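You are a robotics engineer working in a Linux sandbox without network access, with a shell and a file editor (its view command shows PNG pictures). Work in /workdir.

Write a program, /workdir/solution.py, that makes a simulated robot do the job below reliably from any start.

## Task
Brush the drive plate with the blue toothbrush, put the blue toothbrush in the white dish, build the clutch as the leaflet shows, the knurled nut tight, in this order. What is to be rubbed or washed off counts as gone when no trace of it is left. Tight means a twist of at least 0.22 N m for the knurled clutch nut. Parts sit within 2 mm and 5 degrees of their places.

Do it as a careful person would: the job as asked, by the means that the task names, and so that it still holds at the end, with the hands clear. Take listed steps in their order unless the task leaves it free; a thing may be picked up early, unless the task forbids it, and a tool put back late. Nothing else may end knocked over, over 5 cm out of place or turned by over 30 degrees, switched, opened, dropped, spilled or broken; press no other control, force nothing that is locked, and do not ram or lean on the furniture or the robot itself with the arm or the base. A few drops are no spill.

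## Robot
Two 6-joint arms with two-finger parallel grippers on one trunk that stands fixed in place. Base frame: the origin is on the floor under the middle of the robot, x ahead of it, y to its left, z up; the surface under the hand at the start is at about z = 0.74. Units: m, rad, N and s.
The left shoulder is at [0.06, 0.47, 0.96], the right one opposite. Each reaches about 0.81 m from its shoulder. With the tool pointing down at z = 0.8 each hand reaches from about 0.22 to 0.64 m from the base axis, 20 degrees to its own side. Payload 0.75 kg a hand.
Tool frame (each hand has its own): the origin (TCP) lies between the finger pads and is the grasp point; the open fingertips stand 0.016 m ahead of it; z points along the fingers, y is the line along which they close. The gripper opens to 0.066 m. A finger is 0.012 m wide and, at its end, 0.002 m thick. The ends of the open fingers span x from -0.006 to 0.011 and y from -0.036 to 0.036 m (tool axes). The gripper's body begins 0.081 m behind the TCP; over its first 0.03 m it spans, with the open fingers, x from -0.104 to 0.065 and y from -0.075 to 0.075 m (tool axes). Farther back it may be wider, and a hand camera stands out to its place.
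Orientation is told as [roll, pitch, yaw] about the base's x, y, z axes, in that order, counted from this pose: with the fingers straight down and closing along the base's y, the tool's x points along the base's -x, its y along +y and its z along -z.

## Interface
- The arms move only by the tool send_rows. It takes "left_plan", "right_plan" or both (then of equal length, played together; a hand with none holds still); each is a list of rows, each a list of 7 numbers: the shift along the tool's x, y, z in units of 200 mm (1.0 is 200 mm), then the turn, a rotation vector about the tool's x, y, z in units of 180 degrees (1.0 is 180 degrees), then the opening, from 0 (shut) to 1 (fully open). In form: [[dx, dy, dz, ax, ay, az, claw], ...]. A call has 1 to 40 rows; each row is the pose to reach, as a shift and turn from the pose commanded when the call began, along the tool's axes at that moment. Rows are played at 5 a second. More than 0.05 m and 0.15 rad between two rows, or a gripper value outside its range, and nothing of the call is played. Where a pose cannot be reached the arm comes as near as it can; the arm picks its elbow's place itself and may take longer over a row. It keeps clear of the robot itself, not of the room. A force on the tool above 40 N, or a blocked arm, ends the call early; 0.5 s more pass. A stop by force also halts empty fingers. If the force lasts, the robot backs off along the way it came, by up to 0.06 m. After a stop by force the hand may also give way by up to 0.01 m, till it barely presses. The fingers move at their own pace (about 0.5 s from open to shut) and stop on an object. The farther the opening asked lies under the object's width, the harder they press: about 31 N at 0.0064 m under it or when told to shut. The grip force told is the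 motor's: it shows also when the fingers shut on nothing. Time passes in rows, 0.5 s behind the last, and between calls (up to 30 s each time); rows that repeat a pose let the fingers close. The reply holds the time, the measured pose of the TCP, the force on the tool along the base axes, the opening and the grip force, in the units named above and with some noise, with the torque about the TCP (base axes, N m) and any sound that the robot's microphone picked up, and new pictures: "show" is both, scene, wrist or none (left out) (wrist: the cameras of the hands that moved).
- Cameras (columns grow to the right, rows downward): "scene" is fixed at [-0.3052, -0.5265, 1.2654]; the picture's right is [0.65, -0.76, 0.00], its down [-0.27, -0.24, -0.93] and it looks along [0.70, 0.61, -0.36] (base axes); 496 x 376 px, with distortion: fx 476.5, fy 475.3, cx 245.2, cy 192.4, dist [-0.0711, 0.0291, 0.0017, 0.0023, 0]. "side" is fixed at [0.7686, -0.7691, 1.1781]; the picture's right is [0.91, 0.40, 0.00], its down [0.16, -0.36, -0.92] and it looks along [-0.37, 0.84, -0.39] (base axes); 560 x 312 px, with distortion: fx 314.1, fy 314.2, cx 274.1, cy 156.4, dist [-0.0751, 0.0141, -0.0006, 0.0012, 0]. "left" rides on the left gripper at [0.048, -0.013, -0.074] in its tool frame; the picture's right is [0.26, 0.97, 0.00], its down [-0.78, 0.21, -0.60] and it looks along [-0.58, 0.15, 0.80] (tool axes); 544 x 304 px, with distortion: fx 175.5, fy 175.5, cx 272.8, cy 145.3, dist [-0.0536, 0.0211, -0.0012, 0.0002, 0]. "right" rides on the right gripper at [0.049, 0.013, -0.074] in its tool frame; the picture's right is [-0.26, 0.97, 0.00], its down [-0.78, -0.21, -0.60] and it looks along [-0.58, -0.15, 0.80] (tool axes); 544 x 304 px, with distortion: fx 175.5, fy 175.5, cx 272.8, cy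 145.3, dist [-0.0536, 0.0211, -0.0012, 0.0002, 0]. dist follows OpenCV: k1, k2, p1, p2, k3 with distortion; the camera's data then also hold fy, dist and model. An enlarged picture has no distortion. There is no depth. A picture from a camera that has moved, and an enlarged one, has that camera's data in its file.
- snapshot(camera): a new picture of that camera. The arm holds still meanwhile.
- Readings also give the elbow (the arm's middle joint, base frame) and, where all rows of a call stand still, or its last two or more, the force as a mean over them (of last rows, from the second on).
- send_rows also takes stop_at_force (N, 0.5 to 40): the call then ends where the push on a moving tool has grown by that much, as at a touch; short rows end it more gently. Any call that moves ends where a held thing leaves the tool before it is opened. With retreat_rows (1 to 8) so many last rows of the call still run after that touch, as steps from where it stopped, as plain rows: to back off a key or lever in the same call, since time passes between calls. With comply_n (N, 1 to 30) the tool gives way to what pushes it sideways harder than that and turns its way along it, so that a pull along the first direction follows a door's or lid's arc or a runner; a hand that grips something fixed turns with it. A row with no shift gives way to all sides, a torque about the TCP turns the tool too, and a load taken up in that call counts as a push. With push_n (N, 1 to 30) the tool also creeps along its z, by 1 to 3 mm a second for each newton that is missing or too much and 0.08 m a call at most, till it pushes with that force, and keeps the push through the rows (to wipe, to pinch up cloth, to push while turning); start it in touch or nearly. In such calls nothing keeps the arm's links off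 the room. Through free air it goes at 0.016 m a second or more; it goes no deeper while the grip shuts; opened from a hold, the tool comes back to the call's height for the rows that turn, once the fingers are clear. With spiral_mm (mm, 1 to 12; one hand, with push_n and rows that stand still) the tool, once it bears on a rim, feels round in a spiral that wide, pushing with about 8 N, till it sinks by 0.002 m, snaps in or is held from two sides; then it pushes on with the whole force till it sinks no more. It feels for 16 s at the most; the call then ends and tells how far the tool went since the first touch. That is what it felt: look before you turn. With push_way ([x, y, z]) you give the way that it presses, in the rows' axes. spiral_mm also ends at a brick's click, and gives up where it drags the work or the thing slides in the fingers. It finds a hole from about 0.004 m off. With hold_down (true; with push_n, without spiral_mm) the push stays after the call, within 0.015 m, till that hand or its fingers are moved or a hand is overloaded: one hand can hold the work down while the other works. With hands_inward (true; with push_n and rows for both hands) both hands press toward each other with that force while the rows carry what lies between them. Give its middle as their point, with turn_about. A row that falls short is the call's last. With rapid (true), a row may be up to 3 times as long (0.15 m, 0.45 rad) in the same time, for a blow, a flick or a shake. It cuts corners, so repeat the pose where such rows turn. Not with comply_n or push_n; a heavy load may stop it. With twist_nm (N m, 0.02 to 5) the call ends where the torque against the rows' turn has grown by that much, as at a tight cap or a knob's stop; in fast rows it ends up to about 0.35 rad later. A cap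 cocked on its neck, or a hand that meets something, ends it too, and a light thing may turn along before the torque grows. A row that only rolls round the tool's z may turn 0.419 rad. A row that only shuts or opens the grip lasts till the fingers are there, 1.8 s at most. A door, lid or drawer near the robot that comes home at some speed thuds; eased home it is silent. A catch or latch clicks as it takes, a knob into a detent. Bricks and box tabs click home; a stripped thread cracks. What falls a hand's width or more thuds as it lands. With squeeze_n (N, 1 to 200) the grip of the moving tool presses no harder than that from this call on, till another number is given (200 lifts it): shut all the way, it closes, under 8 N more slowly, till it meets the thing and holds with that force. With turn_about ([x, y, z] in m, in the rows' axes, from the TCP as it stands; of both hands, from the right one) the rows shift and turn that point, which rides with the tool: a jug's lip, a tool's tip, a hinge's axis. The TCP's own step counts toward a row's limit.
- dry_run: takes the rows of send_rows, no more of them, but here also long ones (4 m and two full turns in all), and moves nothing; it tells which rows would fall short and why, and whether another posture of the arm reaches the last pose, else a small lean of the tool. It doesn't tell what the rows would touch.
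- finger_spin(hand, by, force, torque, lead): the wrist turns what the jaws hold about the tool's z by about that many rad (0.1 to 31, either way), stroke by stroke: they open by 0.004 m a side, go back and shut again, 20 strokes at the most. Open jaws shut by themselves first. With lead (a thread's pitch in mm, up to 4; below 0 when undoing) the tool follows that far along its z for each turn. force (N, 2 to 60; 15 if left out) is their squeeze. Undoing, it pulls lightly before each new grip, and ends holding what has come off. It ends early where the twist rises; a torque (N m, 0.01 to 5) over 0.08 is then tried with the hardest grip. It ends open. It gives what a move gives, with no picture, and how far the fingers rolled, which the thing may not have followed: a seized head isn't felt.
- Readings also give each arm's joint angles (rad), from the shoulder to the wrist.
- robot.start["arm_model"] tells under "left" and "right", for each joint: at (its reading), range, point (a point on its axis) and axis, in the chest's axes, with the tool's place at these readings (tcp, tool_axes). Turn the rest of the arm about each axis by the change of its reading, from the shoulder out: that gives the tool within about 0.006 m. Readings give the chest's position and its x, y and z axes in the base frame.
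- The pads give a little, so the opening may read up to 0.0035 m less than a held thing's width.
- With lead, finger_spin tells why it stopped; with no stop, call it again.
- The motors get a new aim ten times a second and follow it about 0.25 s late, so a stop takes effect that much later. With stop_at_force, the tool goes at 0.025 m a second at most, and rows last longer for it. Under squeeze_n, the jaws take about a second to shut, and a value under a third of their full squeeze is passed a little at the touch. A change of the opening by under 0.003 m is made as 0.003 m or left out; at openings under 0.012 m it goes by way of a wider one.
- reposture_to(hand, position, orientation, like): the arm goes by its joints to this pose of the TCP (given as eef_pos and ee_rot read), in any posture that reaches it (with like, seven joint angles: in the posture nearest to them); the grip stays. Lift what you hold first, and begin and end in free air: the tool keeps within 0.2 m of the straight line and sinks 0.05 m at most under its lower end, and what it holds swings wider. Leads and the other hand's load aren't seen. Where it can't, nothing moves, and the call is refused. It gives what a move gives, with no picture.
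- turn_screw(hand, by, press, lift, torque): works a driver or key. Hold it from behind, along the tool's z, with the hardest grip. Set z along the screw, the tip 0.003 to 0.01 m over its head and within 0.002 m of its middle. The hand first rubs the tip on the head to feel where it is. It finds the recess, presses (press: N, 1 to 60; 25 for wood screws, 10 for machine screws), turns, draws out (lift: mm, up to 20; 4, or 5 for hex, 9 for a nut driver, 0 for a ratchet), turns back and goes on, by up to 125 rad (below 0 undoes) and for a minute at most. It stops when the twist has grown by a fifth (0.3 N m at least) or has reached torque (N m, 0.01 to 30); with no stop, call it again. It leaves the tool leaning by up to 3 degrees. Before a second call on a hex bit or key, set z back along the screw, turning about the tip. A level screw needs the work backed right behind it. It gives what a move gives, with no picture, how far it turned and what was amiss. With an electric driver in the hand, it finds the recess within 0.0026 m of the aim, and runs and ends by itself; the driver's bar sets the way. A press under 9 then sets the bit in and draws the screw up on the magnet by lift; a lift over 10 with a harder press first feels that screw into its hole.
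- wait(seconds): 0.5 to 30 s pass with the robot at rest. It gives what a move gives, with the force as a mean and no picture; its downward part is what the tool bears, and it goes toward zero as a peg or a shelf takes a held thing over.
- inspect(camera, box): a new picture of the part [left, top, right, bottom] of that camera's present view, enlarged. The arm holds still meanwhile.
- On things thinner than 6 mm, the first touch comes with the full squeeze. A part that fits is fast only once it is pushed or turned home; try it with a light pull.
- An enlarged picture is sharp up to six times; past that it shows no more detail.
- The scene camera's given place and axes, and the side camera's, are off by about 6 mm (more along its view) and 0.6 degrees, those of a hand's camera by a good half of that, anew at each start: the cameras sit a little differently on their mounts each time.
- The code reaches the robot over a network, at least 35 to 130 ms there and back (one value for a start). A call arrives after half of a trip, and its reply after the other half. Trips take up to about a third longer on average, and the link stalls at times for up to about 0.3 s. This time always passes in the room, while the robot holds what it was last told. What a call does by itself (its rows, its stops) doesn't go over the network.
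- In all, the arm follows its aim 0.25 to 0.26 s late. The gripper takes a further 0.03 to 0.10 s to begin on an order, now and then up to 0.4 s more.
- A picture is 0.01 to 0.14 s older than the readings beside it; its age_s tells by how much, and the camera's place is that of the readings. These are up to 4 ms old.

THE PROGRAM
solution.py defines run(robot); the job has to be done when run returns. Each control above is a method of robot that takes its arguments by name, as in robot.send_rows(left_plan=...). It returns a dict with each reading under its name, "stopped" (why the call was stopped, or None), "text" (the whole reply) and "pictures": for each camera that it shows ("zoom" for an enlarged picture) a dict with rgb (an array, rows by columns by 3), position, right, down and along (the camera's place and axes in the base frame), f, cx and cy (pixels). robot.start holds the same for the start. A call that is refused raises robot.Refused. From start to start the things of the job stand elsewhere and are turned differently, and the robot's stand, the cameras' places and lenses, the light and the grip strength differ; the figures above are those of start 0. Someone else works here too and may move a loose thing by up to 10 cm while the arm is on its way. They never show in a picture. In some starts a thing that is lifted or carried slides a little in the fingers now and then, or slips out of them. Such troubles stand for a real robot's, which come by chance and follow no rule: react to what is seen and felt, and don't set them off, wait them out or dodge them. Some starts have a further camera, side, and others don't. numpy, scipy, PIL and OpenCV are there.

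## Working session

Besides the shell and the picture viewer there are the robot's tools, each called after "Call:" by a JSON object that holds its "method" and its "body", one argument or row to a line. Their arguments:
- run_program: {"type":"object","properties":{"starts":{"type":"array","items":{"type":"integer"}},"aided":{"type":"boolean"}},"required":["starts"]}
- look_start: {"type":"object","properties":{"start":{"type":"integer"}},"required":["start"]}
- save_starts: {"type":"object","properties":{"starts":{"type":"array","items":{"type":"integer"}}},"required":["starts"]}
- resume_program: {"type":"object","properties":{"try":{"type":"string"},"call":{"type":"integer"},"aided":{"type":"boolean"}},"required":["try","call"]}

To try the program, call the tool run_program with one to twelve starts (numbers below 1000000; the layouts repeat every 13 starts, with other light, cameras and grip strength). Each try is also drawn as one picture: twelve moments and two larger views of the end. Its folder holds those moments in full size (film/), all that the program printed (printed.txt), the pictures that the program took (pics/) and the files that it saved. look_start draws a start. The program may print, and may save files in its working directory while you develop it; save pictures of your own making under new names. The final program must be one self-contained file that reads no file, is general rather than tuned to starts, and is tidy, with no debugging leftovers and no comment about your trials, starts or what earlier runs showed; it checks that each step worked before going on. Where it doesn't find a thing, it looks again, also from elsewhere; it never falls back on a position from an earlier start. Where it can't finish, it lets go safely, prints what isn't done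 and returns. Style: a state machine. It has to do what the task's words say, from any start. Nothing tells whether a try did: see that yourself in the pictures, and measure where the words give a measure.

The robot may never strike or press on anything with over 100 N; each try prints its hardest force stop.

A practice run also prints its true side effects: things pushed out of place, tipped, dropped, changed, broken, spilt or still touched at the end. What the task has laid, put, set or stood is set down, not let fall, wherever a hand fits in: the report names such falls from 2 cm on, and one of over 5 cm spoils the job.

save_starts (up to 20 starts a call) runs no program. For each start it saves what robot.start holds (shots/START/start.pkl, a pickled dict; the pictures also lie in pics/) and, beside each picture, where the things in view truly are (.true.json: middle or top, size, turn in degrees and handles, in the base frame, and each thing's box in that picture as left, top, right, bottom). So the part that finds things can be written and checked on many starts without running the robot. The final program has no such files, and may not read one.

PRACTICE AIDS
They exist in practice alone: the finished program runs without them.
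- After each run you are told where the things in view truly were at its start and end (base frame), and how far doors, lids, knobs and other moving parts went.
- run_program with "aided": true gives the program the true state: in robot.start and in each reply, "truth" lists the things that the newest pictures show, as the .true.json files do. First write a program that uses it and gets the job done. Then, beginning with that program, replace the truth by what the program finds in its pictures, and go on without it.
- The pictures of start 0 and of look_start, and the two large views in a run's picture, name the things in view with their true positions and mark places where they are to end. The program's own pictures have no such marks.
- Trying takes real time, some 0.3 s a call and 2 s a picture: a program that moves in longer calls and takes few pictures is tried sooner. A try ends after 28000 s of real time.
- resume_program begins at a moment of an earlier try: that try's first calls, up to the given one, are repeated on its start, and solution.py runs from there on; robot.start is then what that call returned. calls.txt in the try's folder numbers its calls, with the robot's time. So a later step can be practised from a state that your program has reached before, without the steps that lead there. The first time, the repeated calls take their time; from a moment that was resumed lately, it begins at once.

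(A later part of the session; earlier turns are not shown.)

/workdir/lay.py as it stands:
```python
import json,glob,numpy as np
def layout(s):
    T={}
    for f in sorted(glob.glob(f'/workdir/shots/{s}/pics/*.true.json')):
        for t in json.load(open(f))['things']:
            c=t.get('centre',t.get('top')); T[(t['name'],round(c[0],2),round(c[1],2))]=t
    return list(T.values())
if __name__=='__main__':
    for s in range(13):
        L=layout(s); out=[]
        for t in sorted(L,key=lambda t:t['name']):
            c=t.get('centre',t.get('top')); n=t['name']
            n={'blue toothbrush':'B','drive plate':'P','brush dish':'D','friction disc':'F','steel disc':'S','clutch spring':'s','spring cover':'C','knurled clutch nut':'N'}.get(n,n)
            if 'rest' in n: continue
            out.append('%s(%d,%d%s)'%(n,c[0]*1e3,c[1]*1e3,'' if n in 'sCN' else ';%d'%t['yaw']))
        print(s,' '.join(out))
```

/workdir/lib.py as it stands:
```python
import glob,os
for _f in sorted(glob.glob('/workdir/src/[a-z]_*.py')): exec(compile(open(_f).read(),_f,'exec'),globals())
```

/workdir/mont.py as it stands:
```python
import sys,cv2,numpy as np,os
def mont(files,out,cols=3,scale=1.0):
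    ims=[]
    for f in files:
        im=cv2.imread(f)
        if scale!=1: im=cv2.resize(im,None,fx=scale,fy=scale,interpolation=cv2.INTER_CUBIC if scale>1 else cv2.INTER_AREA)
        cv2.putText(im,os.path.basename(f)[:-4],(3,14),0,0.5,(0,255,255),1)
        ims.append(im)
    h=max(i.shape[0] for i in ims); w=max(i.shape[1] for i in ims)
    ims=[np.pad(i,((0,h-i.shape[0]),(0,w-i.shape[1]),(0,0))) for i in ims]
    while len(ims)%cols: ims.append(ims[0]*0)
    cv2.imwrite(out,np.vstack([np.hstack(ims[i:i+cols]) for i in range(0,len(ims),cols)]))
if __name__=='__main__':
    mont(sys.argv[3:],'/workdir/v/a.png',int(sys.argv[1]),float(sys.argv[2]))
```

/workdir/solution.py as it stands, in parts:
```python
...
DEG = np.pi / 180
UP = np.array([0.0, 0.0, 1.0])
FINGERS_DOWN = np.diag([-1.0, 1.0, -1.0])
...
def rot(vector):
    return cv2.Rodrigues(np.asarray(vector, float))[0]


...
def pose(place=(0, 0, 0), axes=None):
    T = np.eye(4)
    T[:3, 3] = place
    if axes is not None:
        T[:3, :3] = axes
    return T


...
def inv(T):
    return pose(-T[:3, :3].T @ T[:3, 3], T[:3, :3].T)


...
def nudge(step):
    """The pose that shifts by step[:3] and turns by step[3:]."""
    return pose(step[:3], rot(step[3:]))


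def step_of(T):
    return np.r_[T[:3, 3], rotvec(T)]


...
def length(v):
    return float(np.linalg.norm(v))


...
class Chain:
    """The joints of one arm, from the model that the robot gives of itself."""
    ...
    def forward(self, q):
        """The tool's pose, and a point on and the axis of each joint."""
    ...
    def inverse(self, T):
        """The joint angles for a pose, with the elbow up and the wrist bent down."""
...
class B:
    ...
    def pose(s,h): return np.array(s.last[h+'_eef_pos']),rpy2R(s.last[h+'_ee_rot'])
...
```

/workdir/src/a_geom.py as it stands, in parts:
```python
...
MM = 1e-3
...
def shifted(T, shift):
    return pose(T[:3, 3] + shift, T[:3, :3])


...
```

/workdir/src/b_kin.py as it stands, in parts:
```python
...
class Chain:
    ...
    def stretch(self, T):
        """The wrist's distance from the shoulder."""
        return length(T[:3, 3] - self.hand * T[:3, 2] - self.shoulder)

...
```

View /workdir/v/a.png

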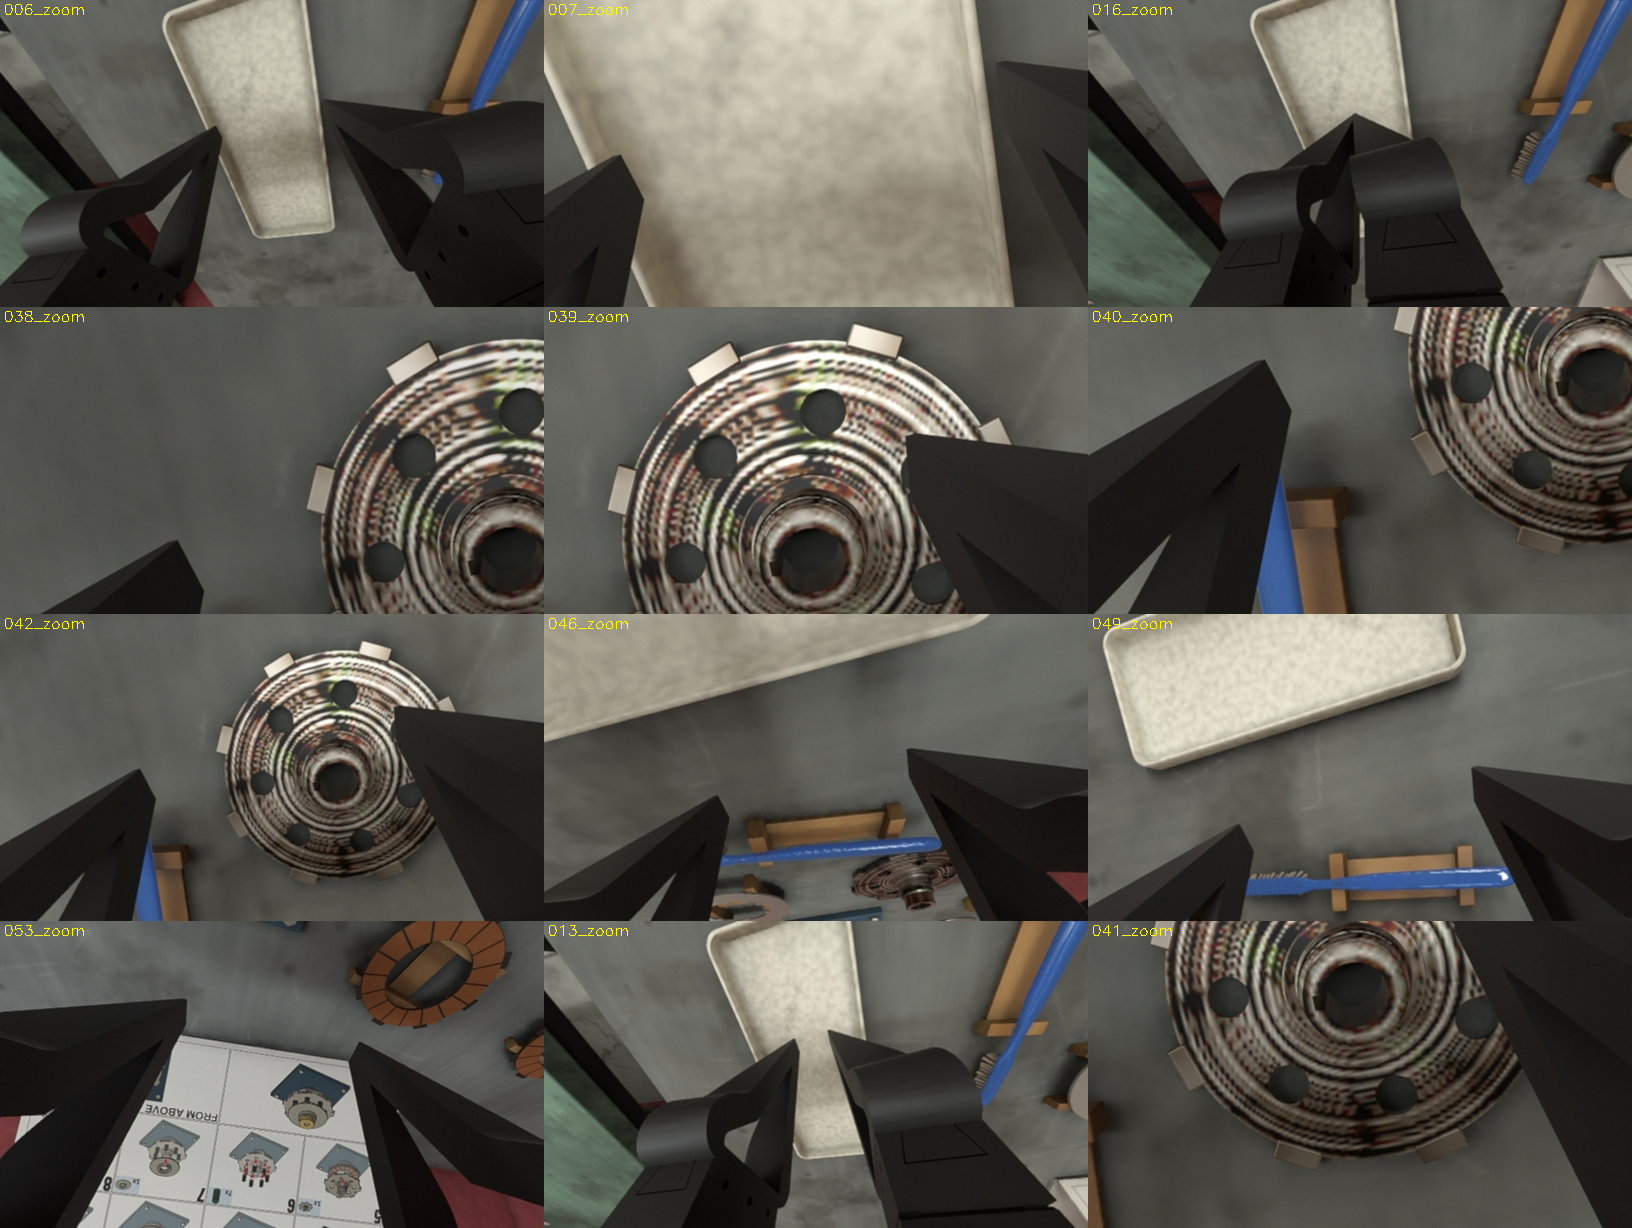

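```bash
cd /workdir; ls runs/002_start10/pics/*.png; cat runs/002_start10/calls.txt | head -40
```

```text
runs/002_start10/pics/000_left.png
runs/002_start10/pics/000_right.png
runs/002_start10/pics/000_scene.png
runs/002_start10/pics/000_side.png
runs/002_start10/pics/001_zoom.png
runs/002_start10/pics/002_zoom.png
runs/002_start10/pics/003_zoom.png
runs/002_start10/pics/004_zoom.png
runs/002_start10/pics/005_zoom.png
runs/002_start10/pics/006_zoom.png
runs/002_start10/pics/007_zoom.png
runs/002_start10/pics/008_zoom.png
runs/002_start10/pics/009_zoom.png
runs/002_start10/pics/010_zoom.png
runs/002_start10/pics/011_zoom.png
runs/002_start10/pics/012_zoom.png
runs/002_start10/pics/013_zoom.png
runs/002_start10/pics/014_zoom.png
1 0.1 s inspect
2 0.3 s inspect
3 0.4 s inspect
4 0.6 s inspect
5 0.7 s inspect
6 0.9 s inspect
7 1.1 s inspect
8 1.2 s inspect
9 1.4 s inspect
10 1.6 s inspect
11 1.7 s inspect
12 1.9 s inspect
13 2.0 s inspect
14 2.2 s inspect
```

```bash
cd /workdir; python3 mont.py 5 0.55 runs/002_start10/pics/0*_zoom.png
```

```text
(no output)
```

View /workdir/v/a.png

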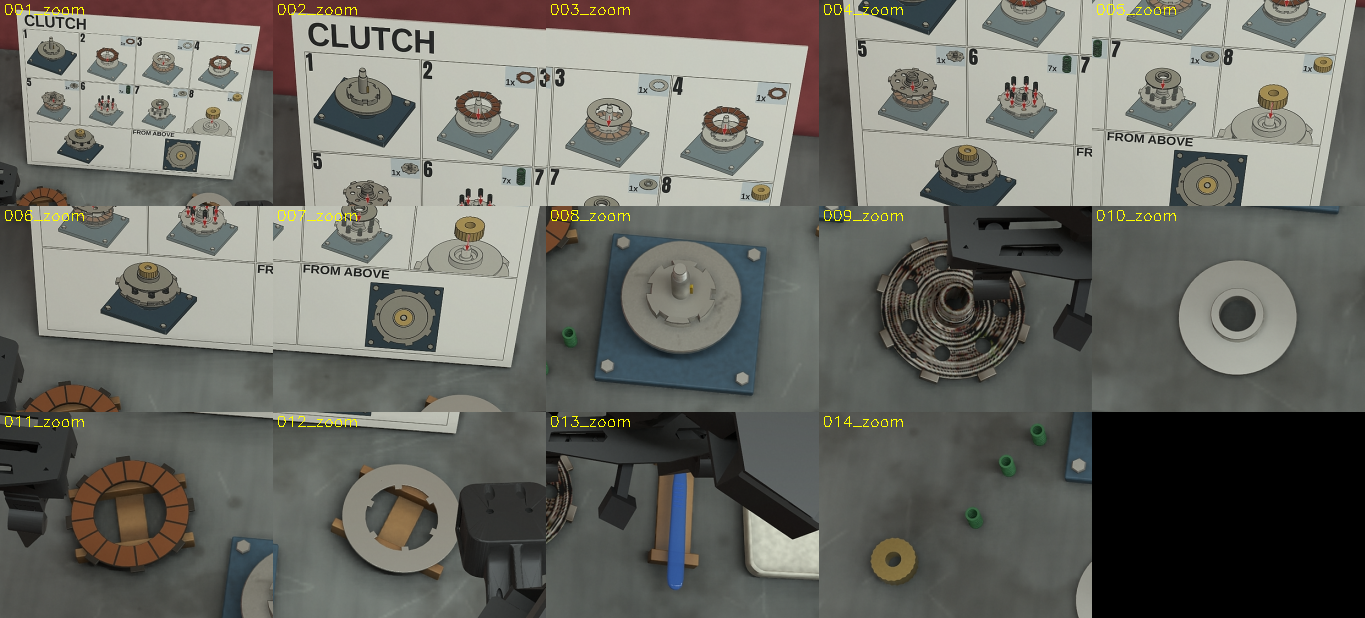

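```bash
cd /workdir; python3 - <<'E'
import cv2,numpy as np
P='runs/002_start10/pics/%03d_zoom.png'
def c(i,x0,y0,x1,y1): 
    im=cv2.imread(P%i)[y0:y1,x0:x1]; return cv2.resize(im,(480,400),interpolation=cv2.INTER_CUBIC)
ims=[c(2,280,140,472,300),c(3,20,150,212,310),c(3,260,170,452,330),c(4,60,90,252,250),c(6,170,80,362,240),c(7,140,125,332,285)]
cv2.imwrite('v/a.png',np.vstack([np.hstack(ims[:3]),np.hstack(ims[3:])]))
E
```

```text
(no output)
```

View /workdir/v/a.png

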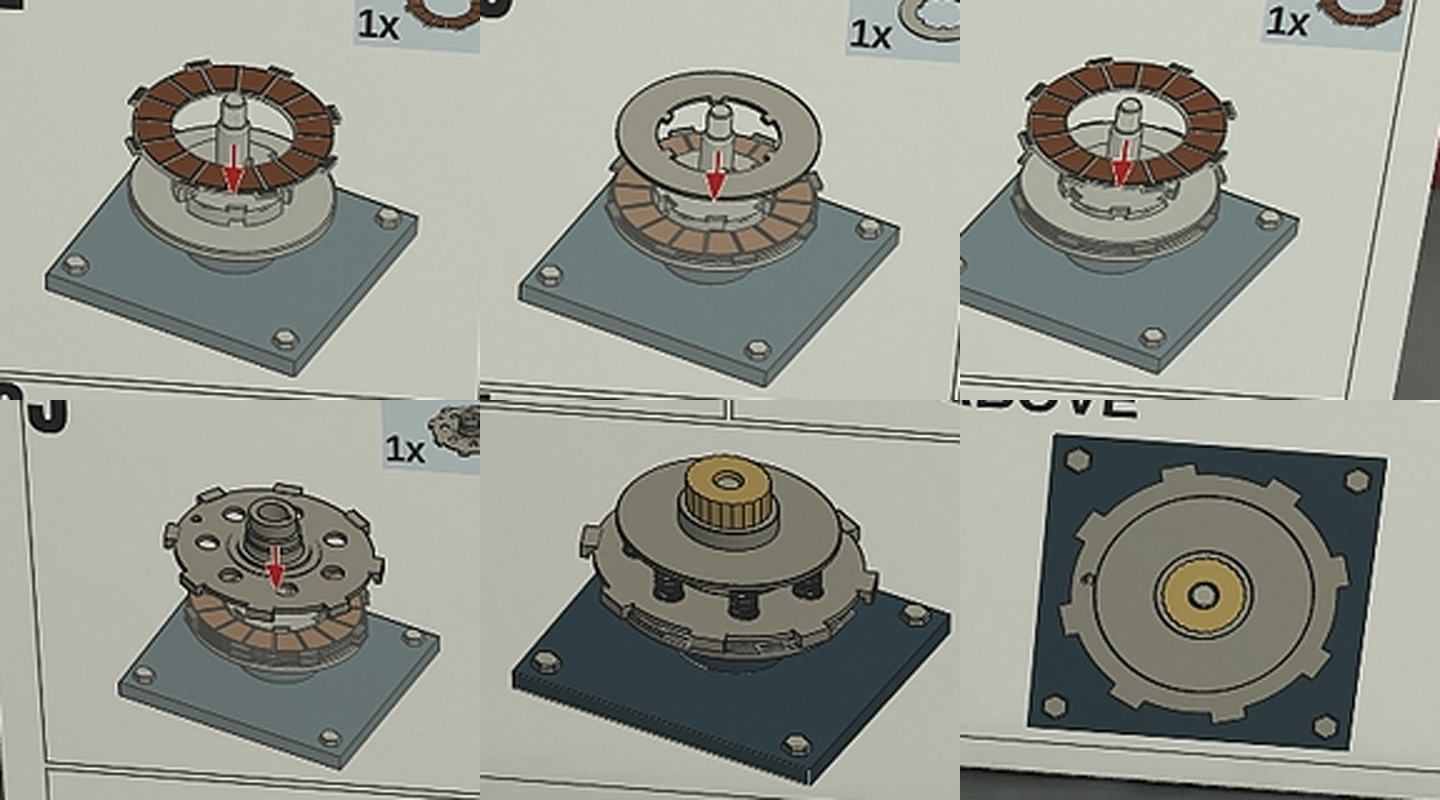

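```bash
cd /workdir
mkdir -p exp; cat > mk.py <<'E'
"""mk.py exp/x.py : solution.py = src modules + that file"""
import sys,glob
mods=sorted(glob.glob('/workdir/src/[a-z]_*.py'))
open('/workdir/solution.py','w').write(''.join(open(f).read() for f in mods+sys.argv[1:]))
E
cat > exp/e1.py <<'E'

import pickle
def run(robot):
    last=dict(robot.start); log=[]
    for h,goal in (('left',(0.48,0.17,0.90)),('right',(0.35,-0.25,0.88))):
        ch=Chain(robot.start['arm_model'][h],np.array([0,0,.96]))
        def read(r): return pose(r[h+'_eef_pos'],Rotation.from_euler('xyz',r[h+'_ee_rot']).as_matrix()@FINGERS_DOWN)
        S=dict(cmd=read(last))
        def rec(r,tag):
            log.append(dict(h=h,tag=tag,cmd=S['cmd'].copy(),T=read(r),F=np.r_[r[h+'_wrist_force'],r[h+'_torque']],t=r['time'],q=r[h+'_joint angles']))
            last.update(r)
        def go(T,tag,hold=1,step=0.03):
            d=step_of(inv(S['cmd'])@T); n=int(max(1,np.ceil(length(d[:3])/step),np.ceil(length(d[3:])/.12)))
            rows=[[*map(float,d[:3]*k/n/.2),*map(float,d[3:]*k/n/np.pi),1.0] for k in range(1,n+1)]
            r=robot.send_rows(**{h+'_plan':rows+[rows[-1]]*hold}); S['cmd']=T; rec(r,tag)
        rec(last,'start')
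        G=pose(goal,rot(UP*(-.6 if h=='left' else .6))@FINGERS_DOWN); go(G,'goal')
        for s in (.5,1,2,4,8,16,30): rec(robot.wait(seconds=s),'wait')
        q0=ch.inverse(G)
        for j in range(6):
            for a in [-3,3]+list(np.arange(2.75,-.1,-.25)):
                q=q0.copy(); q[j]+=a*DEG; go(ch.forward(q)[0],'j%d'%j)
        for k in range(3):
            go(G@nudge(np.array([.05,.05,-.1,.2,.2,.8])),'loop'); go(G@nudge(np.array([-.05,.05,-.05,-.2,.2,-.8])),'loop'); go(G,'back')
        rng=np.random.default_rng(0)
        for k in range(40):
            q=q0+rng.normal(size=6)*DEG*[2,2,2,3,3,3]; go(ch.forward(q)[0],'rand',hold=k%3)
        go(pose((.3,.45 if h=='left' else -.45,1.0),FINGERS_DOWN),'away')
    pickle.dump(log,open('log.pkl','wb'))
E
python3 mk.py exp/e1.py
```

```text
(no output)
```

Call:
{"method": "run_program", "body": {
  "starts": [2,10],
  "aided": true
}}

```text
start 2: the program ran to its end; ended at 441 s after 284 calls; force stops 0; side effects: none; picture: runs/008_start2/film.png
truly, at the start (base frame, m): blue toothbrush middle [0.462, -0.114, 0.755], turned -8.0 degrees; drive plate middle [0.371, 0.003, 0.757], turned -89.0 degrees; brush dish top [0.495, -0.28, 0.744], turned -87.0 degrees; friction disc middle [0.539, 0.347, 0.756], turned -101.0 degrees; steel disc middle [0.545, -0.008, 0.755], turned -91.0 degrees; friction disc middle [0.556, 0.535, 0.756], turned -97.0 degrees; clutch spring middle [0.316, 0.533, 0.751], turned 36.0 degrees; clutch spring middle [0.382, 0.44, 0.751], turned 0.0 degrees; clutch spring middle [0.549, 0.113, 0.751], turned -105.0 degrees; clutch spring middle [0.286, 0.372, 0.751], turned -103.0 degrees; clutch spring middle [0.434, 0.36, 0.751], turned 1.0 degrees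; clutch spring middle [0.38, 0.307, 0.751], turned -161.0 degrees; clutch spring middle [0.359, 0.647, 0.751], turned -68.0 degrees; spring cover middle [0.283, 0.278, 0.746], turned -120.0 degrees; knurled clutch nut middle [0.275, 0.129, 0.747], turned 34.0 degrees; brush rest middle [0.441, -0.111, 0.748], turned -8.0 degrees
truly, at the end (base frame, m): blue toothbrush middle [0.462, -0.114, 0.755], turned -8.0 degrees; drive plate middle [0.371, 0.003, 0.757], turned -89.0 degrees; brush dish top [0.495, -0.28, 0.744], turned -87.0 degrees; friction disc middle [0.539, 0.347, 0.756], turned -101.0 degrees; steel disc middle [0.545, -0.008, 0.755], turned -91.0 degrees; friction disc middle [0.556, 0.535, 0.756], turned -97.0 degrees; clutch spring middle [0.316, 0.533, 0.751], turned 36.0 degrees; clutch spring middle [0.382, 0.44, 0.751], turned 0.0 degrees; clutch spring middle [0.549, 0.113, 0.751], turned -105.0 degrees; clutch spring middle [0.286, 0.372, 0.751], turned -103.0 degrees; clutch spring middle [0.434, 0.36, 0.751], turned 1.0 degrees; clutch spring middle [0.38, 0.307, 0.751], turned -161.0 degrees; clutch spring middle [0.359, 0.647, 0.751], turned -68.0 degrees; spring cover middle [0.283, 0.278, 0.746], turned -120.0 degrees; knurled clutch nut middle [0.275, 0.129, 0.747], turned 34.0 degrees; wooden rest middle [0.556, 0.535, 0.747], turned -97.0 degrees

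start 10: the program ran to its end; ended at 471 s after 284 calls; force stops 0; side effects: none; picture: runs/008_start10/film.png
truly, at the start (base frame, m): blue toothbrush middle [0.355, -0.188, 0.755], turned -2.0 degrees; drive plate middle [0.337, -0.042, 0.757], turned -31.0 degrees; brush dish top [0.404, -0.291, 0.744], turned -87.0 degrees; friction disc middle [0.549, 0.277, 0.756], turned -75.0 degrees; steel disc middle [0.571, -0.051, 0.755], turned -111.0 degrees; friction disc middle [0.456, 0.501, 0.756], turned -68.0 degrees; clutch spring middle [0.573, 0.46, 0.751], turned 26.0 degrees; clutch spring middle [0.359, 0.258, 0.751], turned 105.0 degrees; clutch spring middle [0.284, 0.461, 0.751], turned 134.0 degrees; clutch spring middle [0.406, 0.237, 0.751], turned 169.0 degrees; clutch spring middle [0.268, 0.529, 0.751], turned -136.0 degrees; clutch spring middle [0.622, 0.508, 0.751], turned 22.0 degrees; clutch spring middle [0.435, 0.215, 0.751], turned 108.0 degrees; spring cover middle [0.307, 0.122, 0.746], turned -62.0 degrees; knurled clutch nut middle [0.317, 0.316, 0.747], turned -3.0 degrees; brush rest middle [0.334, -0.187, 0.748], turned -2.0 degrees
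truly, at the end (base frame, m): blue toothbrush middle [0.355, -0.188, 0.755], turned -2.0 degrees; drive plate middle [0.337, -0.042, 0.757], turned -31.0 degrees; brush dish top [0.404, -0.291, 0.744], turned -87.0 degrees; friction disc middle [0.549, 0.277, 0.756], turned -75.0 degrees; steel disc middle [0.571, -0.051, 0.755], turned -111.0 degrees; friction disc middle [0.456, 0.501, 0.756], turned -68.0 degrees; clutch spring middle [0.573, 0.46, 0.751], turned 26.0 degrees; clutch spring middle [0.359, 0.258, 0.751], turned 105.0 degrees; clutch spring middle [0.284, 0.461, 0.751], turned 134.0 degrees; clutch spring middle [0.406, 0.237, 0.751], turned 169.0 degrees; clutch spring middle [0.268, 0.529, 0.751], turned -136.0 degrees; clutch spring middle [0.622, 0.508, 0.751], turned 22.0 degrees; clutch spring middle [0.435, 0.215, 0.751], turned 108.0 degrees; spring cover middle [0.307, 0.122, 0.746], turned -62.0 degrees; knurled clutch nut middle [0.317, 0.316, 0.747], turned -3.0 degrees; wooden rest middle [0.456, 0.501, 0.747], turned -68.0 degrees
```

```bash
cd /workdir; cat > a1.py <<'E'
from lib import *
import pickle,sys
np.set_printoptions(precision=2,suppress=True,linewidth=170)
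L=pickle.load(open(f'runs/008_start2/log.pkl','rb')); h='left'
ch=Chain(pickle.load(open('shots/2/start.pkl','rb'))['arm_model'][h],np.array([0,0,.96]))
L=[e for e in L if e['h']==h]
def jac(q):
    T,P,A=ch.forward(q); return np.c_[np.cross(A,T[:3,3]-P),A].T
for e in L:
    e['qc']=ch.inverse(e['cmd']); e['qr']=ch.inverse(e['T']); e['tau']=jac(e['qr']).T@e['F']
for e in L[:9]+[e for e in L if e['tag']=='back']: print(e['tag'],e['t'],(e['qc']-e['qr'])/DEG,e['tau'],(e['T'][:3,3]-e['cmd'][:3,3])*1e3)
q0=L[1]['qc']
for j in range(6):
    E=[e for e in L if e['tag']=='j%d'%j]
    print(j,'cmd',np.array([(e['qc']-q0)[j] for e in E])/DEG); print('  read',np.array([(e['qr']-q0)[j] for e in E])/DEG); print('  ang ',np.array([np.array(e['q'])[Chain.JOINTS][j]-q0[j] for e in E])/DEG); print('  tau',np.array([e['tau'][j] for e in E]))
E
python3 a1.py
```

```text
start 0.0 [0. 0. 0. 0. 0. 0.] [-0.04 -0.05 -0.18 -0.04 -0.09  0.02] [0. 0. 0.]
goal 2.4 [-0.01  0.28 -0.52 -0.24 -0.04 -0.13] [0.09 0.74 1.86 0.01 1.3  0.04] [-2.4  0.6 -0.1]
wait 3.4 [-0.01  0.19 -0.41 -0.24 -0.06 -0.12] [ 0.21  0.28  1.5  -0.01  1.24 -0.04] [-2.1  0.4 -0.4]
wait 4.9 [-0.01  0.15 -0.23 -0.24 -0.09 -0.12] [-0.29  0.    1.3  -0.19  1.16 -0.02] [-1.5  0.   0.2]
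wait 7.5 [-0.04  0.11 -0.13 -0.18 -0.09 -0.17] [0.28 0.24 1.38 0.12 1.12 0.02] [-1.2 -0.3  0.3]
wait 12.0 [ 0.02  0.   -0.03 -0.3  -0.08 -0.08] [-0.14  0.13  1.15 -0.07  0.96  0.02] [-0.8 -0.4 -0.1]
wait 20.6 [ 0.02 -0.06  0.03 -0.29  0.04 -0.09] [ 0.13  0.    0.45 -0.02  0.41 -0.03] [-0.3 -0.8 -0.4]
wait 37.1 [ 0.01 -0.18  0.07 -0.29  0.12 -0.1 ] [-0.14  0.17  0.58 -0.11  0.44 -0.03] [-0.1 -1.1 -1.3]
wait 67.7 [ 0.01 -0.29  0.08 -0.3   0.1  -0.1 ] [ 0.15  0.11  0.05  0.06 -0.    0.01] [-0.2 -1.  -2.2]
back 155.3 [  8.85   9.78 -13.45 -12.31  -3.36  48.77] [-0.29  0.19 -1.24 -0.07 -1.04 -0.01] [-37.4  60.6  22.4]
back 163.6 [  8.65   9.56 -13.16 -12.21  -3.49  48.5 ] [-0.2  -0.14 -1.77  0.04 -1.19  0.02] [-37.4  59.2  21.9]
back 171.9 [  8.77   9.3  -12.92 -12.25  -3.83  48.41] [-0.16 -0.06 -1.67  0.04 -1.15  0.  ] [-37.1  59.9  21.2]
0 cmd [-3.    3.    2.75  2.5   2.25  2.    1.75  1.5   1.25  1.    0.75  0.5   0.25 -0.  ]
  read [-3.22  3.05  2.89  2.52  2.39  2.09  1.9   1.58  1.32  1.1   0.97  0.56  0.42  0.06]
  ang  [-3.22  3.08  2.85  2.56  2.33  2.05  1.88  1.59  1.36  1.19  0.96  0.56  0.39  0.04]
  tau [ 0.18 -0.09  0.16 -0.14 -0.12 -0.14 -0.18  0.09  0.12  0.58  0.32 -0.28  0.09  0.08]
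1 cmd [-3.01  2.99  2.74  2.49  2.24  1.99  1.74  1.49  1.24  0.99  0.74  0.49  0.24 -0.01]
  read [-1.45  2.99  2.99  2.99  3.    2.96  3.02  2.95  2.82  2.27  2.15  2.11  1.84  1.48]
  ang  [-1.51  2.9   3.02  3.02  3.02  3.02  3.02  3.02  2.79  2.22  2.1   2.1   1.82  1.53]
  tau [ 0.66  0.56 -0.69  0.17  0.37  0.7  -0.26 -0.33  0.23 -0.38  0.16  1.3   1.15 -0.07]
2 cmd [-2.97  3.02  2.77  2.52  2.27  2.02  1.77  1.52  1.27  1.02  0.77  0.52  0.28  0.03]
  read [-2.48  2.55  2.62  2.66  2.63  2.28  2.03  1.7   1.32  0.92  0.81  0.13  0.07 -0.38]
  ang  [-2.5   2.6   2.71  2.6   2.6   2.31  1.91  1.62  1.4   0.99  0.71  0.08  0.02 -0.38]
  tau [ 0.67 -1.93 -0.42 -0.43  0.68  0.25  0.57  0.84  0.82  0.98  1.27  1.49 -0.44  1.44]
3 cmd [-3.    3.    2.75  2.5   2.25  2.    1.75  1.5   1.25  1.    0.75  0.5   0.25 -0.  ]
  read [-2.46  3.02  3.02  2.9   2.9   2.78  2.2   2.2   2.2   1.43  1.43  1.25  1.01  0.72]
  ang  [-2.52  2.98  2.98  2.92  2.81  2.81  2.12  2.12  2.12  1.38  1.38  1.21  1.09  0.69]
  tau [ 0.32  0.03 -0.03  0.1  -0.09 -0.02 -0.12 -0.04 -0.05  0.02  0.05  0.2   0.1   0.13]
4 cmd [-3.01  2.99  2.74  2.49  2.24  1.99  1.74  1.49  1.24  0.99  0.74  0.49  0.24 -0.01]
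  read [-2.3   3.02  3.04  3.37  3.01  2.84  2.31  2.31  1.81  1.82  1.35  1.38  1.07  0.73]
  ang  [-2.26  2.95  3.12  3.41  2.95  2.84  2.32  2.32  1.75  1.75  1.35  1.35  1.06  0.72]
  tau [-0.47 -0.17  0.12  0.81 -0.43  0.49 -0.62  0.07 -0.95  0.18 -0.38  0.78  0.51 -0.28]
5 cmd [-3.01  2.99  2.74  2.49  2.24  1.99  1.74  1.49  1.24  0.99  0.74  0.49  0.24 -0.01]
  read [-3.07  2.23  2.22  2.23  2.24  1.87  1.78  1.22  1.21  0.59  0.59  0.44  0.06  0.06]
  ang  [-3.13  2.2   2.2   2.2   2.2   1.8   1.8   1.17  1.17  0.65  0.65  0.37 -0.03 -0.03]
  tau [-0.02 -0.05 -0.05 -0.02  0.02  0.01  0.01 -0.01  0.    0.02 -0.01  0.05 -0.01  0.  ]
```

```bash
cd /workdir; cat >> a1.py <<'E'
print()
for e in [e for e in L if e['tag'] in('loop','back')][:6]: print(e['tag'],ch.stretch(e['cmd']),e['qc']/DEG,e['qr']/DEG)
for e in [e for e in L if e['tag'] in('j1',)]: print((e['qr']-e['qc'])/DEG,e['tau'],e['F'])
for s in (2,10):
  for h in('left','right'):
    LL=[e for e in pickle.load(open(f'runs/008_start{s}/log.pkl','rb')) if e['h']==h]
    ch=Chain(pickle.load(open(f'shots/{s}/start.pkl','rb'))['arm_model'][h],np.array([0,0,.96]))
    for e in LL: e['qc']=ch.inverse(e['cmd']); e['qr']=ch.inverse(e['T'])
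    print(s,h,[np.round([(e['qr']-e['qc'])[j]/DEG for e in LL if e['tag']=='j%d'%j][:2],2).tolist() for j in range(6)], (LL[-42]['qr']-LL[-42]['qc'])/DEG)
E
python3 a1.py | tail -25
```

```text
loop 0.5693521276186669 [ 27.77  34.93  51.19   4.32 109.1  -51.92] [ 27.81  35.4   50.95   4.79 109.23 -51.7 ]
loop 0.6430497034413735 [ 32.59  62.32  11.22  -7.28 120.79  41.37] [ 30.55  55.75  17.47  -1.52 118.97   2.94]
back 0.5347169885992709 [35.54 35.89 67.3  -0.   76.86  1.12] [ 26.68  26.1   80.75  12.31  80.22 -47.65]
loop 0.5693521276186669 [ 27.77  34.93  51.19   4.32 109.1  -51.92] [ 19.2   39.49  41.86   4.09 119.85 -98.68]
loop 0.6430497034413735 [ 32.59  62.32  11.22  -7.28 120.79  41.37] [ 30.56  54.98  20.61  -1.38 117.29   3.27]
back 0.5347169885992709 [35.54 35.89 67.3  -0.   76.86  1.12] [ 26.88  26.33  80.47  12.21  80.35 -47.38]
[ 0.02  1.56 -0.19  0.28  0.42 -0.26] [ 0.7   0.66 -0.04  0.2  -0.34  0.01] [ 0.7  -2.2  -1.4   0.07 -0.02  0.01]
[-0.05  0.   -0.27  0.36  0.24 -0.13] [0.3  0.56 1.47 0.09 0.93 0.  ] [-4.5   2.5  -0.4  -0.03 -0.08  0.  ]
[-0.03  0.26 -0.36  0.24  0.27 -0.14] [ 0.21 -0.69 -1.03  0.16 -0.46  0.01] [ 2.2  -2.1   1.1   0.01  0.15  0.01]
[-0.01  0.5  -0.35  0.24  0.27 -0.12] [ 0.12  0.17  0.14 -0.02 -0.    0.  ] [-0.4   0.   -0.4   0.02 -0.09  0.  ]
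[-0.04  0.76 -0.4   0.3   0.48 -0.1 ] [ 0.1   0.37  0.53 -0.02  0.19  0.01] [-1.5   0.8  -0.7  -0.02 -0.15  0.01]
[-0.01  0.98 -0.38  0.19  0.49 -0.05] [-0.13  0.7  -0.25  0.03 -0.51  0.04] [ 2.4  -1.5  -1.7  -0.01  0.09  0.04]
[-0.01  1.28 -0.62  0.18  0.57 -0.05] [-0.2  -0.26 -1.25  0.   -0.88  0.03] [ 4.2  -2.6  -0.1   0.01  0.12  0.03]
[-0.01  1.46 -0.54  0.18  0.44 -0.05] [-0.25 -0.33 -1.33 -0.05 -0.95  0.01] [ 4.3  -2.5  -0.1  -0.01  0.05  0.01]
[-0.02  1.58 -0.54  0.18  0.52 -0.06] [ 0.09  0.23 -1.64  0.07 -1.54 -0.  ] [ 6.   -4.5  -1.7  -0.04  0.    0.  ]
[-0.    1.29 -0.39  0.16  0.22 -0.09] [ 0.76 -0.38 -2.13  0.35 -1.52  0.01] [ 6.1  -6.2  -0.2   0.07  0.19  0.01]
[-0.    1.41 -0.3   0.16  0.15 -0.03] [ 0.14  0.16 -1.4   0.08 -1.33 -0.02] [ 4.9  -3.8  -1.4  -0.08 -0.04 -0.02]
[-0.01  1.62 -0.38  0.17  0.67 -0.04] [ 0.58  1.3   0.58  0.18 -0.24 -0.04] [-0.4  -1.   -2.9  -0.09 -0.14 -0.04]
[ 0.02  1.6  -0.44  0.16  0.59 -0.01] [ 0.18  1.15  0.16  0.06 -0.49 -0.03] [ 1.3  -1.3  -2.7  -0.07 -0.08 -0.03]
[ 0.01  1.49 -0.45  0.16  0.56 -0.03] [ 0.18 -0.07 -1.36  0.08 -1.08  0.02] [ 4.5  -3.7  -0.5   0.05  0.07  0.02]
2 left [[-0.21, 0.06], [1.56, 0.0], [0.49, -0.47], [0.55, 0.03], [0.72, 0.03], [-0.06, -0.77]] [ -8.77  -9.3   12.92  12.25   3.83 -48.41]
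2 right [[-0.13, -0.36], [0.72, -0.68], [0.49, 0.07], [0.46, 0.47], [-0.15, -0.85], [0.09, -0.73]] [ 0.08  0.56 -0.31  0.5   0.14 -0.59]
10 left [[-0.0, 0.32], [1.47, -0.48], [0.17, -0.38], [0.24, -0.32], [0.65, 0.03], [0.09, -0.45]] [ -8.91  -9.54  12.69  11.94   4.02 -48.4 ]
10 right [[-0.11, 0.06], [0.82, -0.51], [0.32, -0.3], [0.26, 0.05], [0.32, -0.37], [0.12, -0.29]] [ 0.24  0.5  -0.22  0.36 -0.   -0.3 ]
```

```bash
cd /workdir; cat > exp/e1.py <<'E'

import pickle
def run(robot):
    last=dict(robot.start); log=[]
    for h,goal in (('left',(0.50,0.15,0.90)),):
        ch=Chain(robot.start['arm_model'][h],np.array([0,0,.96]))
        def read(r): return pose(r[h+'_eef_pos'],Rotation.from_euler('xyz',r[h+'_ee_rot']).as_matrix()@FINGERS_DOWN)
        S=dict(cmd=read(last))
        def rec(r,tag):
            log.append(dict(h=h,tag=tag,cmd=S['cmd'].copy(),T=read(r),F=np.r_[r[h+'_wrist_force'],r[h+'_torque']],t=r['time'],q=r[h+'_joint angles'],text=r['text']))
            last.update(r)
        def play(Ts,tag):
            rows=[]
            for T in Ts:
                d=step_of(inv(S['cmd'])@T); rows.append([*map(float,d[:3]/.2),*map(float,d[3:]/np.pi),1.0])
            r=robot.send_rows(**{h+'_plan':rows}); S['cmd']=Ts[-1]; rec(r,tag)
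        def go(T,tag,hold=1,step=0.03):
            d=step_of(inv(S['cmd'])@T); n=int(max(1,np.ceil(length(d[:3])/step),np.ceil(length(d[3:])/.12)))
            play([S['cmd']@nudge(d*min(k,n)/n) for k in range(1,n+1+hold)],tag)
        G=pose(goal,rot(UP*-.6)@FINGERS_DOWN); go(G,'goal')
        a=np.array([.6,2.4,-1.4,1.2,1.5,1.5])*DEG
        for n in (1,3,8):
            for k in list(np.zeros(4))+list(np.arange(1,13)):
                T=shifted(G,np.array([.2,.1,-.1])*MM*k); q=ch.inverse(T)
                play([ch.forward(q-a*f)[0] for f in [1,1]+list(1-np.arange(1,n+1)/n)+[0]],'app%d'%n)
        for k in list(np.zeros(4))+list(np.arange(1,13)):
            T=shifted(G,np.array([.2,.1,-.1])*MM*k); q=ch.inverse(T)
            play([ch.forward(q+a*.8*f*(-1)**i)[0] for i,f in enumerate(np.linspace(1,0,14))]+[T],'dither')
        go(shifted(G,UP*.02),'up')
        for k in range(25): go(shifted(G,UP*(.01-k*.0004)),'slow',hold=0)
        for k in range(12): go(shifted(G,UP*(0-k*.002)),'slow2',hold=0)
        for k in range(12): go(shifted(G,UP*(-.022))@nudge(np.array([0,0,0,0,0,k*.15*DEG])),'roll',hold=0)
    pickle.dump(log,open('log.pkl','wb'))
E
python3 mk.py exp/e1.py; cat > a1.py <<'E'
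from lib import *
import pickle,sys,glob
np.set_printoptions(precision=2,suppress=True,linewidth=190)
L=pickle.load(open(sorted(glob.glob('runs/*_start2/log.pkl'))[-1],'rb')); h='left'
ch=Chain(pickle.load(open('shots/2/start.pkl','rb'))['arm_model'][h],np.array([0,0,.96]))
for e in L: e['qc']=ch.inverse(e['cmd']); e['qr']=ch.inverse(e['T'])
print(L[3]['text'])
for tag in ('app1','app3','app8','dither','slow','slow2','roll'):
    E=[e for e in L if e['tag']==tag]; print(tag)
    D=np.array([(e['T'][:3,3]-e['cmd'][:3,3])*1e3 for e in E]); Q=np.array([(e['qr']-e['qc'])/DEG for e in E])
    print(D.T); print('q mean',Q.mean(0),'sd',Q.std(0))
    if tag=='roll': print(Q[:,5])
E
```

```text
(no output)
```

Call:
{"method": "run_program", "body": {
  "starts": [2],
  "aided": true
}}

```text
start 2: the program ran to its end; ended at 191 s after 115 calls; force stops 0; side effects: none; picture: runs/009_start2/film.png
truly, at the start (base frame, m): blue toothbrush middle [0.462, -0.114, 0.755], turned -8.0 degrees; drive plate middle [0.371, 0.003, 0.757], turned -89.0 degrees; brush dish top [0.495, -0.28, 0.744], turned -87.0 degrees; friction disc middle [0.539, 0.347, 0.756], turned -101.0 degrees; steel disc middle [0.545, -0.008, 0.755], turned -91.0 degrees; friction disc middle [0.556, 0.535, 0.756], turned -97.0 degrees; clutch spring middle [0.316, 0.533, 0.751], turned 36.0 degrees; clutch spring middle [0.382, 0.44, 0.751], turned 0.0 degrees; clutch spring middle [0.549, 0.113, 0.751], turned -105.0 degrees; clutch spring middle [0.286, 0.372, 0.751], turned -103.0 degrees; clutch spring middle [0.434, 0.36, 0.751], turned 1.0 degrees; clutch spring middle [0.38, 0.307, 0.751], turned -161.0 degrees; clutch spring middle [0.359, 0.647, 0.751], turned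 -68.0 degrees; spring cover middle [0.283, 0.278, 0.746], turned -120.0 degrees; knurled clutch nut middle [0.275, 0.129, 0.747], turned 34.0 degrees; brush rest middle [0.441, -0.111, 0.748], turned -8.0 degrees
truly, at the end (base frame, m): blue toothbrush middle [0.462, -0.114, 0.755], turned -8.0 degrees; drive plate middle [0.371, 0.003, 0.757], turned -89.0 degrees; brush dish top [0.495, -0.28, 0.744], turned -87.0 degrees; friction disc middle [0.539, 0.347, 0.756], turned -101.0 degrees; steel disc middle [0.545, -0.008, 0.755], turned -91.0 degrees; friction disc middle [0.556, 0.535, 0.756], turned -97.0 degrees; clutch spring middle [0.316, 0.533, 0.751], turned 36.0 degrees; clutch spring middle [0.382, 0.44, 0.751], turned 0.0 degrees; clutch spring middle [0.549, 0.113, 0.751], turned -105.0 degrees; clutch spring middle [0.286, 0.372, 0.751], turned -103.0 degrees; clutch spring middle [0.434, 0.36, 0.751], turned 1.0 degrees; clutch spring middle [0.38, 0.307, 0.751], turned -161.0 degrees; clutch spring middle [0.359, 0.647, 0.751], turned -68.0 degrees; spring cover middle [0.283, 0.278, 0.746], turned -120.0 degrees; knurled clutch nut middle [0.275, 0.129, 0.747], turned 34.0 degrees; wooden rest middle [0.545, -0.008, 0.747], turned -91.0 degrees
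```

```bash
cd /workdir; python3 a1.py
```

```text
time: 6.6
left_eef_pos: [0.5008, 0.1515, 0.9007]
left_ee_rot: [-0.003, 0.0, -0.597]
left_wrist_force: [-8.2, 5.7, -0.4]
left_torque: [-0.04, -0.13, -0.02]
left_width: 0.0659
left_gripper_force: 0.0
left_joint angles: [0.625, 0.742, 0.0, 0.963, 0.003, 1.436, 0.026]
left_elbow: [0.26, 0.3261, 1.1409]
right_eef_pos: [0.3326, -0.1162, 0.995]
right_ee_rot: [-0.011, 0.011, 0.006]
right_wrist_force: [-0.2, -0.8, -0.7]
right_torque: [0.05, -0.01, 0.02]
right_width: 0.0659
right_gripper_force: 0.1
right_joint angles: [0.915, 0.321, 0.0, 1.353, 0.002, 1.482, 0.908]
right_elbow: [0.1519, -0.35, 1.2261]
left joints allow a turn about the tool's z of: [2.967, -2.967]
chest position: [0.0001, 0.0, 0.96]
chest axes: [[1.0, 0.0, 0.0], [0.0, 1.0, 0.0], [0.0, 0.0, 1.0]]
app1
[[ 0.02  0.92  0.82  0.42 -0.08  0.72  0.92  0.22  0.12  0.02 -1.08  0.42 -0.08  0.12 -0.18  0.62]
 [-0.28  0.32  1.42  2.32  1.92  1.22  0.82  0.72  1.62  0.42  1.12  1.32  1.12  0.22  0.32  1.12]
 [ 1.41  0.61  0.71  2.11  2.61  2.01  2.01  1.31  0.61  2.11  0.91  0.61 -0.49  0.61  0.61  1.41]]
q mean [-0.16 -0.08 -0.09  0.16  0.24 -0.2 ] sd [0.07 0.24 0.38 0.06 0.28 0.1 ]
app3
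[[ 0.32 -0.18  0.42 -0.18  0.12  0.32  0.22 -0.08  0.12  0.62  1.12  0.32  0.12  0.32  0.92  0.32]
 [ 1.82  1.62  0.72  0.92  0.52  0.62  1.32  0.62  0.72  2.12  1.22  1.32  2.22  1.12  1.92  1.62]
 [ 1.91  1.41  1.41  0.91  1.51  0.31  1.51  0.41  1.81  1.91  3.51  0.51  1.31  0.51  1.51  1.01]]
q mean [-0.17 -0.18  0.06  0.13  0.12 -0.25] sd [0.09 0.15 0.25 0.14 0.22 0.13]
app8
[[ 0.42 -0.18  0.22  0.62 -0.18  0.22  0.92  0.02 -0.18  0.82  0.92 -0.18 -0.08  0.42 -0.48  1.12]
 [ 1.62  0.72  2.02  1.22  1.72  1.82  1.32  0.92  0.32  1.02  1.92  0.22  1.92  1.32  0.52  1.72]
 [ 1.91  2.01  0.51  0.01  1.11  1.71  0.21  0.81  0.01  1.01  2.81  0.61  1.11  1.41  1.91  2.61]]
q mean [-0.19 -0.18  0.1   0.19  0.08 -0.27] sd [0.06 0.21 0.29 0.09 0.25 0.14]
dither
[[-0.9 -1.8 -1.3 -1.1 -0.9 -1.8 -1.3 -1.7 -0.7 -0.9 -0.8 -1.5 -1.5 -0.4 -2.3 -0.3]
 [ 0.3  0.4  0.2 -0.4  0.1 -0.2 -0.1 -0.3 -1.2 -0.5  0.4  0.4 -0.3  0.5  1.   1.3]
 [-8.8 -8.3 -5.6 -7.  -7.  -4.  -6.8 -5.5 -4.8 -5.9 -6.7 -8.4 -9.1 -7.3 -9.3 -6.6]]
q mean [-0.01  0.85 -0.22  0.21  0.29 -0.1 ] sd [0.05 0.14 0.17 0.06 0.16 0.09]
slow
[[ 0.2  0.3  0.2  0.2  0.1  0.1  0.1  0.2  0.1  0.3  0.3  0.3  0.5  0.5  0.3  0.3  0.6  0.2  0.6 -0.1 -0.1 -0.1  0.   0.   0.3]
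 [ 0.6  0.5  0.4  0.3  0.3  0.3  0.2  0.1  0.1 -0.1 -0.1 -0.1 -0.3 -0.3 -0.4 -0.4 -0.3 -0.3 -0.6 -0.2 -0.2 -0.2 -0.3 -0.3 -0.6]
 [-6.6 -6.6 -6.2 -5.7 -5.3 -4.9 -4.8 -4.4 -4.1 -3.9 -3.6 -3.2 -2.8 -2.5 -2.6 -2.2 -2.5 -2.6 -2.2 -3.1 -2.7 -2.3 -2.  -1.7 -1.4]]
q mean [-0.09  0.69 -0.56  0.22  0.41 -0.13] sd [0.03 0.16 0.13 0.04 0.11 0.05]
slow2
[[ 0.3  0.6  0.4  0.8  0.7  0.8  0.6  1.   1.2  1.2  1.4  1.2]
 [-0.5 -0.7 -0.5 -0.9 -0.8 -1.  -0.8 -1.1 -1.2 -1.3 -1.2 -1.1]
 [-1.1 -0.1 -1.1  0.7  1.5  2.2  3.5  4.5  5.2  4.   5.   4.6]]
q mean [-0.03  0.14 -0.73  0.15  0.51 -0.05] sd [0.01 0.2  0.11 0.02 0.1  0.01]
roll
[[ 0.8  0.7  0.6  0.4  0.4  0.3  0.3  0.3  0.3  0.3  0.3  0.2]
 [-0.8 -0.8 -0.7 -0.5 -0.5 -0.5 -0.5 -0.5 -0.5 -0.5 -0.5 -0.7]
 [ 3.5  3.3  3.1  2.1  2.   2.   1.9  1.8  1.8  1.7  1.6  1.3]]
q mean [-0.04 -0.02 -0.38  0.18  0.3   0.07] sd [0.01 0.05 0.13 0.02 0.11 0.12]
[-0.07  0.08  0.23 -0.09  0.06  0.22  0.05  0.2   0.04  0.19 -0.12  0.05]
```

```bash
cd /workdir; python3 - <<'E'
s=open('exp/e1.py').read()
i=s.index("        for n in (1,3,8):"); j=s.index("    pickle.dump")
s=s[:i]+'''        def wig(T,n=2,a=.5): return [T@nudge(np.array([0,0,0,0,0,a*DEG*(-1)**i])) for i in range(n)]+[T]
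        for n,w in ((1,1),(3,3)):
            for k in list(np.zeros(4))+list(np.arange(1,13)):
                T=shifted(G,np.array([.2,.1,-.1])*MM*k); q=ch.inverse(T)
                play([ch.forward(q-a*f)[0] for f in [1,1]+list(1-np.arange(1,n+1)/n)]+wig(T,w,.8),'app%d'%n)
        go(shifted(G,UP*.03),'up'); go(shifted(G,UP*.01),'up')
        for k in range(16): play(wig(shifted(G,UP*(.01-k*.0004)),1,.8),'slow')
        q0=ch.inverse(G)
        for j in (0,1,2,3,4):
            q=q0.copy(); q[j]-=3*DEG; go(ch.forward(q)[0],'x'); go(G,'x')
            for k in list(np.arange(8)*.06)+list(.42-np.arange(1,18)*[.06,.14,.08,.06,.06][j]):
                q=q0.copy(); q[j]+=k*DEG; play(wig(ch.forward(q)[0],1,.8),'j%d'%j)
'''+s[j:]
open('exp/e1.py','w').write(s)
s=open('a1.py').read()
s=s.replace("print(L[3]['text'])\n","").replace("('app1','app3','app8','dither','slow','slow2','roll')","('app1','app3','slow')")
s+='''
q0=L[0]['qc']
for j in range(5):
    E=[e for e in L if e['tag']=='j%d'%j]
    print(j,'cmd',np.array([(e['qc']-q0)[j] for e in E])/DEG); print(' read',np.array([(e['qr']-q0)[j] for e in E])/DEG)
'''
open('a1.py','w').write(s)
E
python3 mk.py exp/e1.py
```

```text
(no output)
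```

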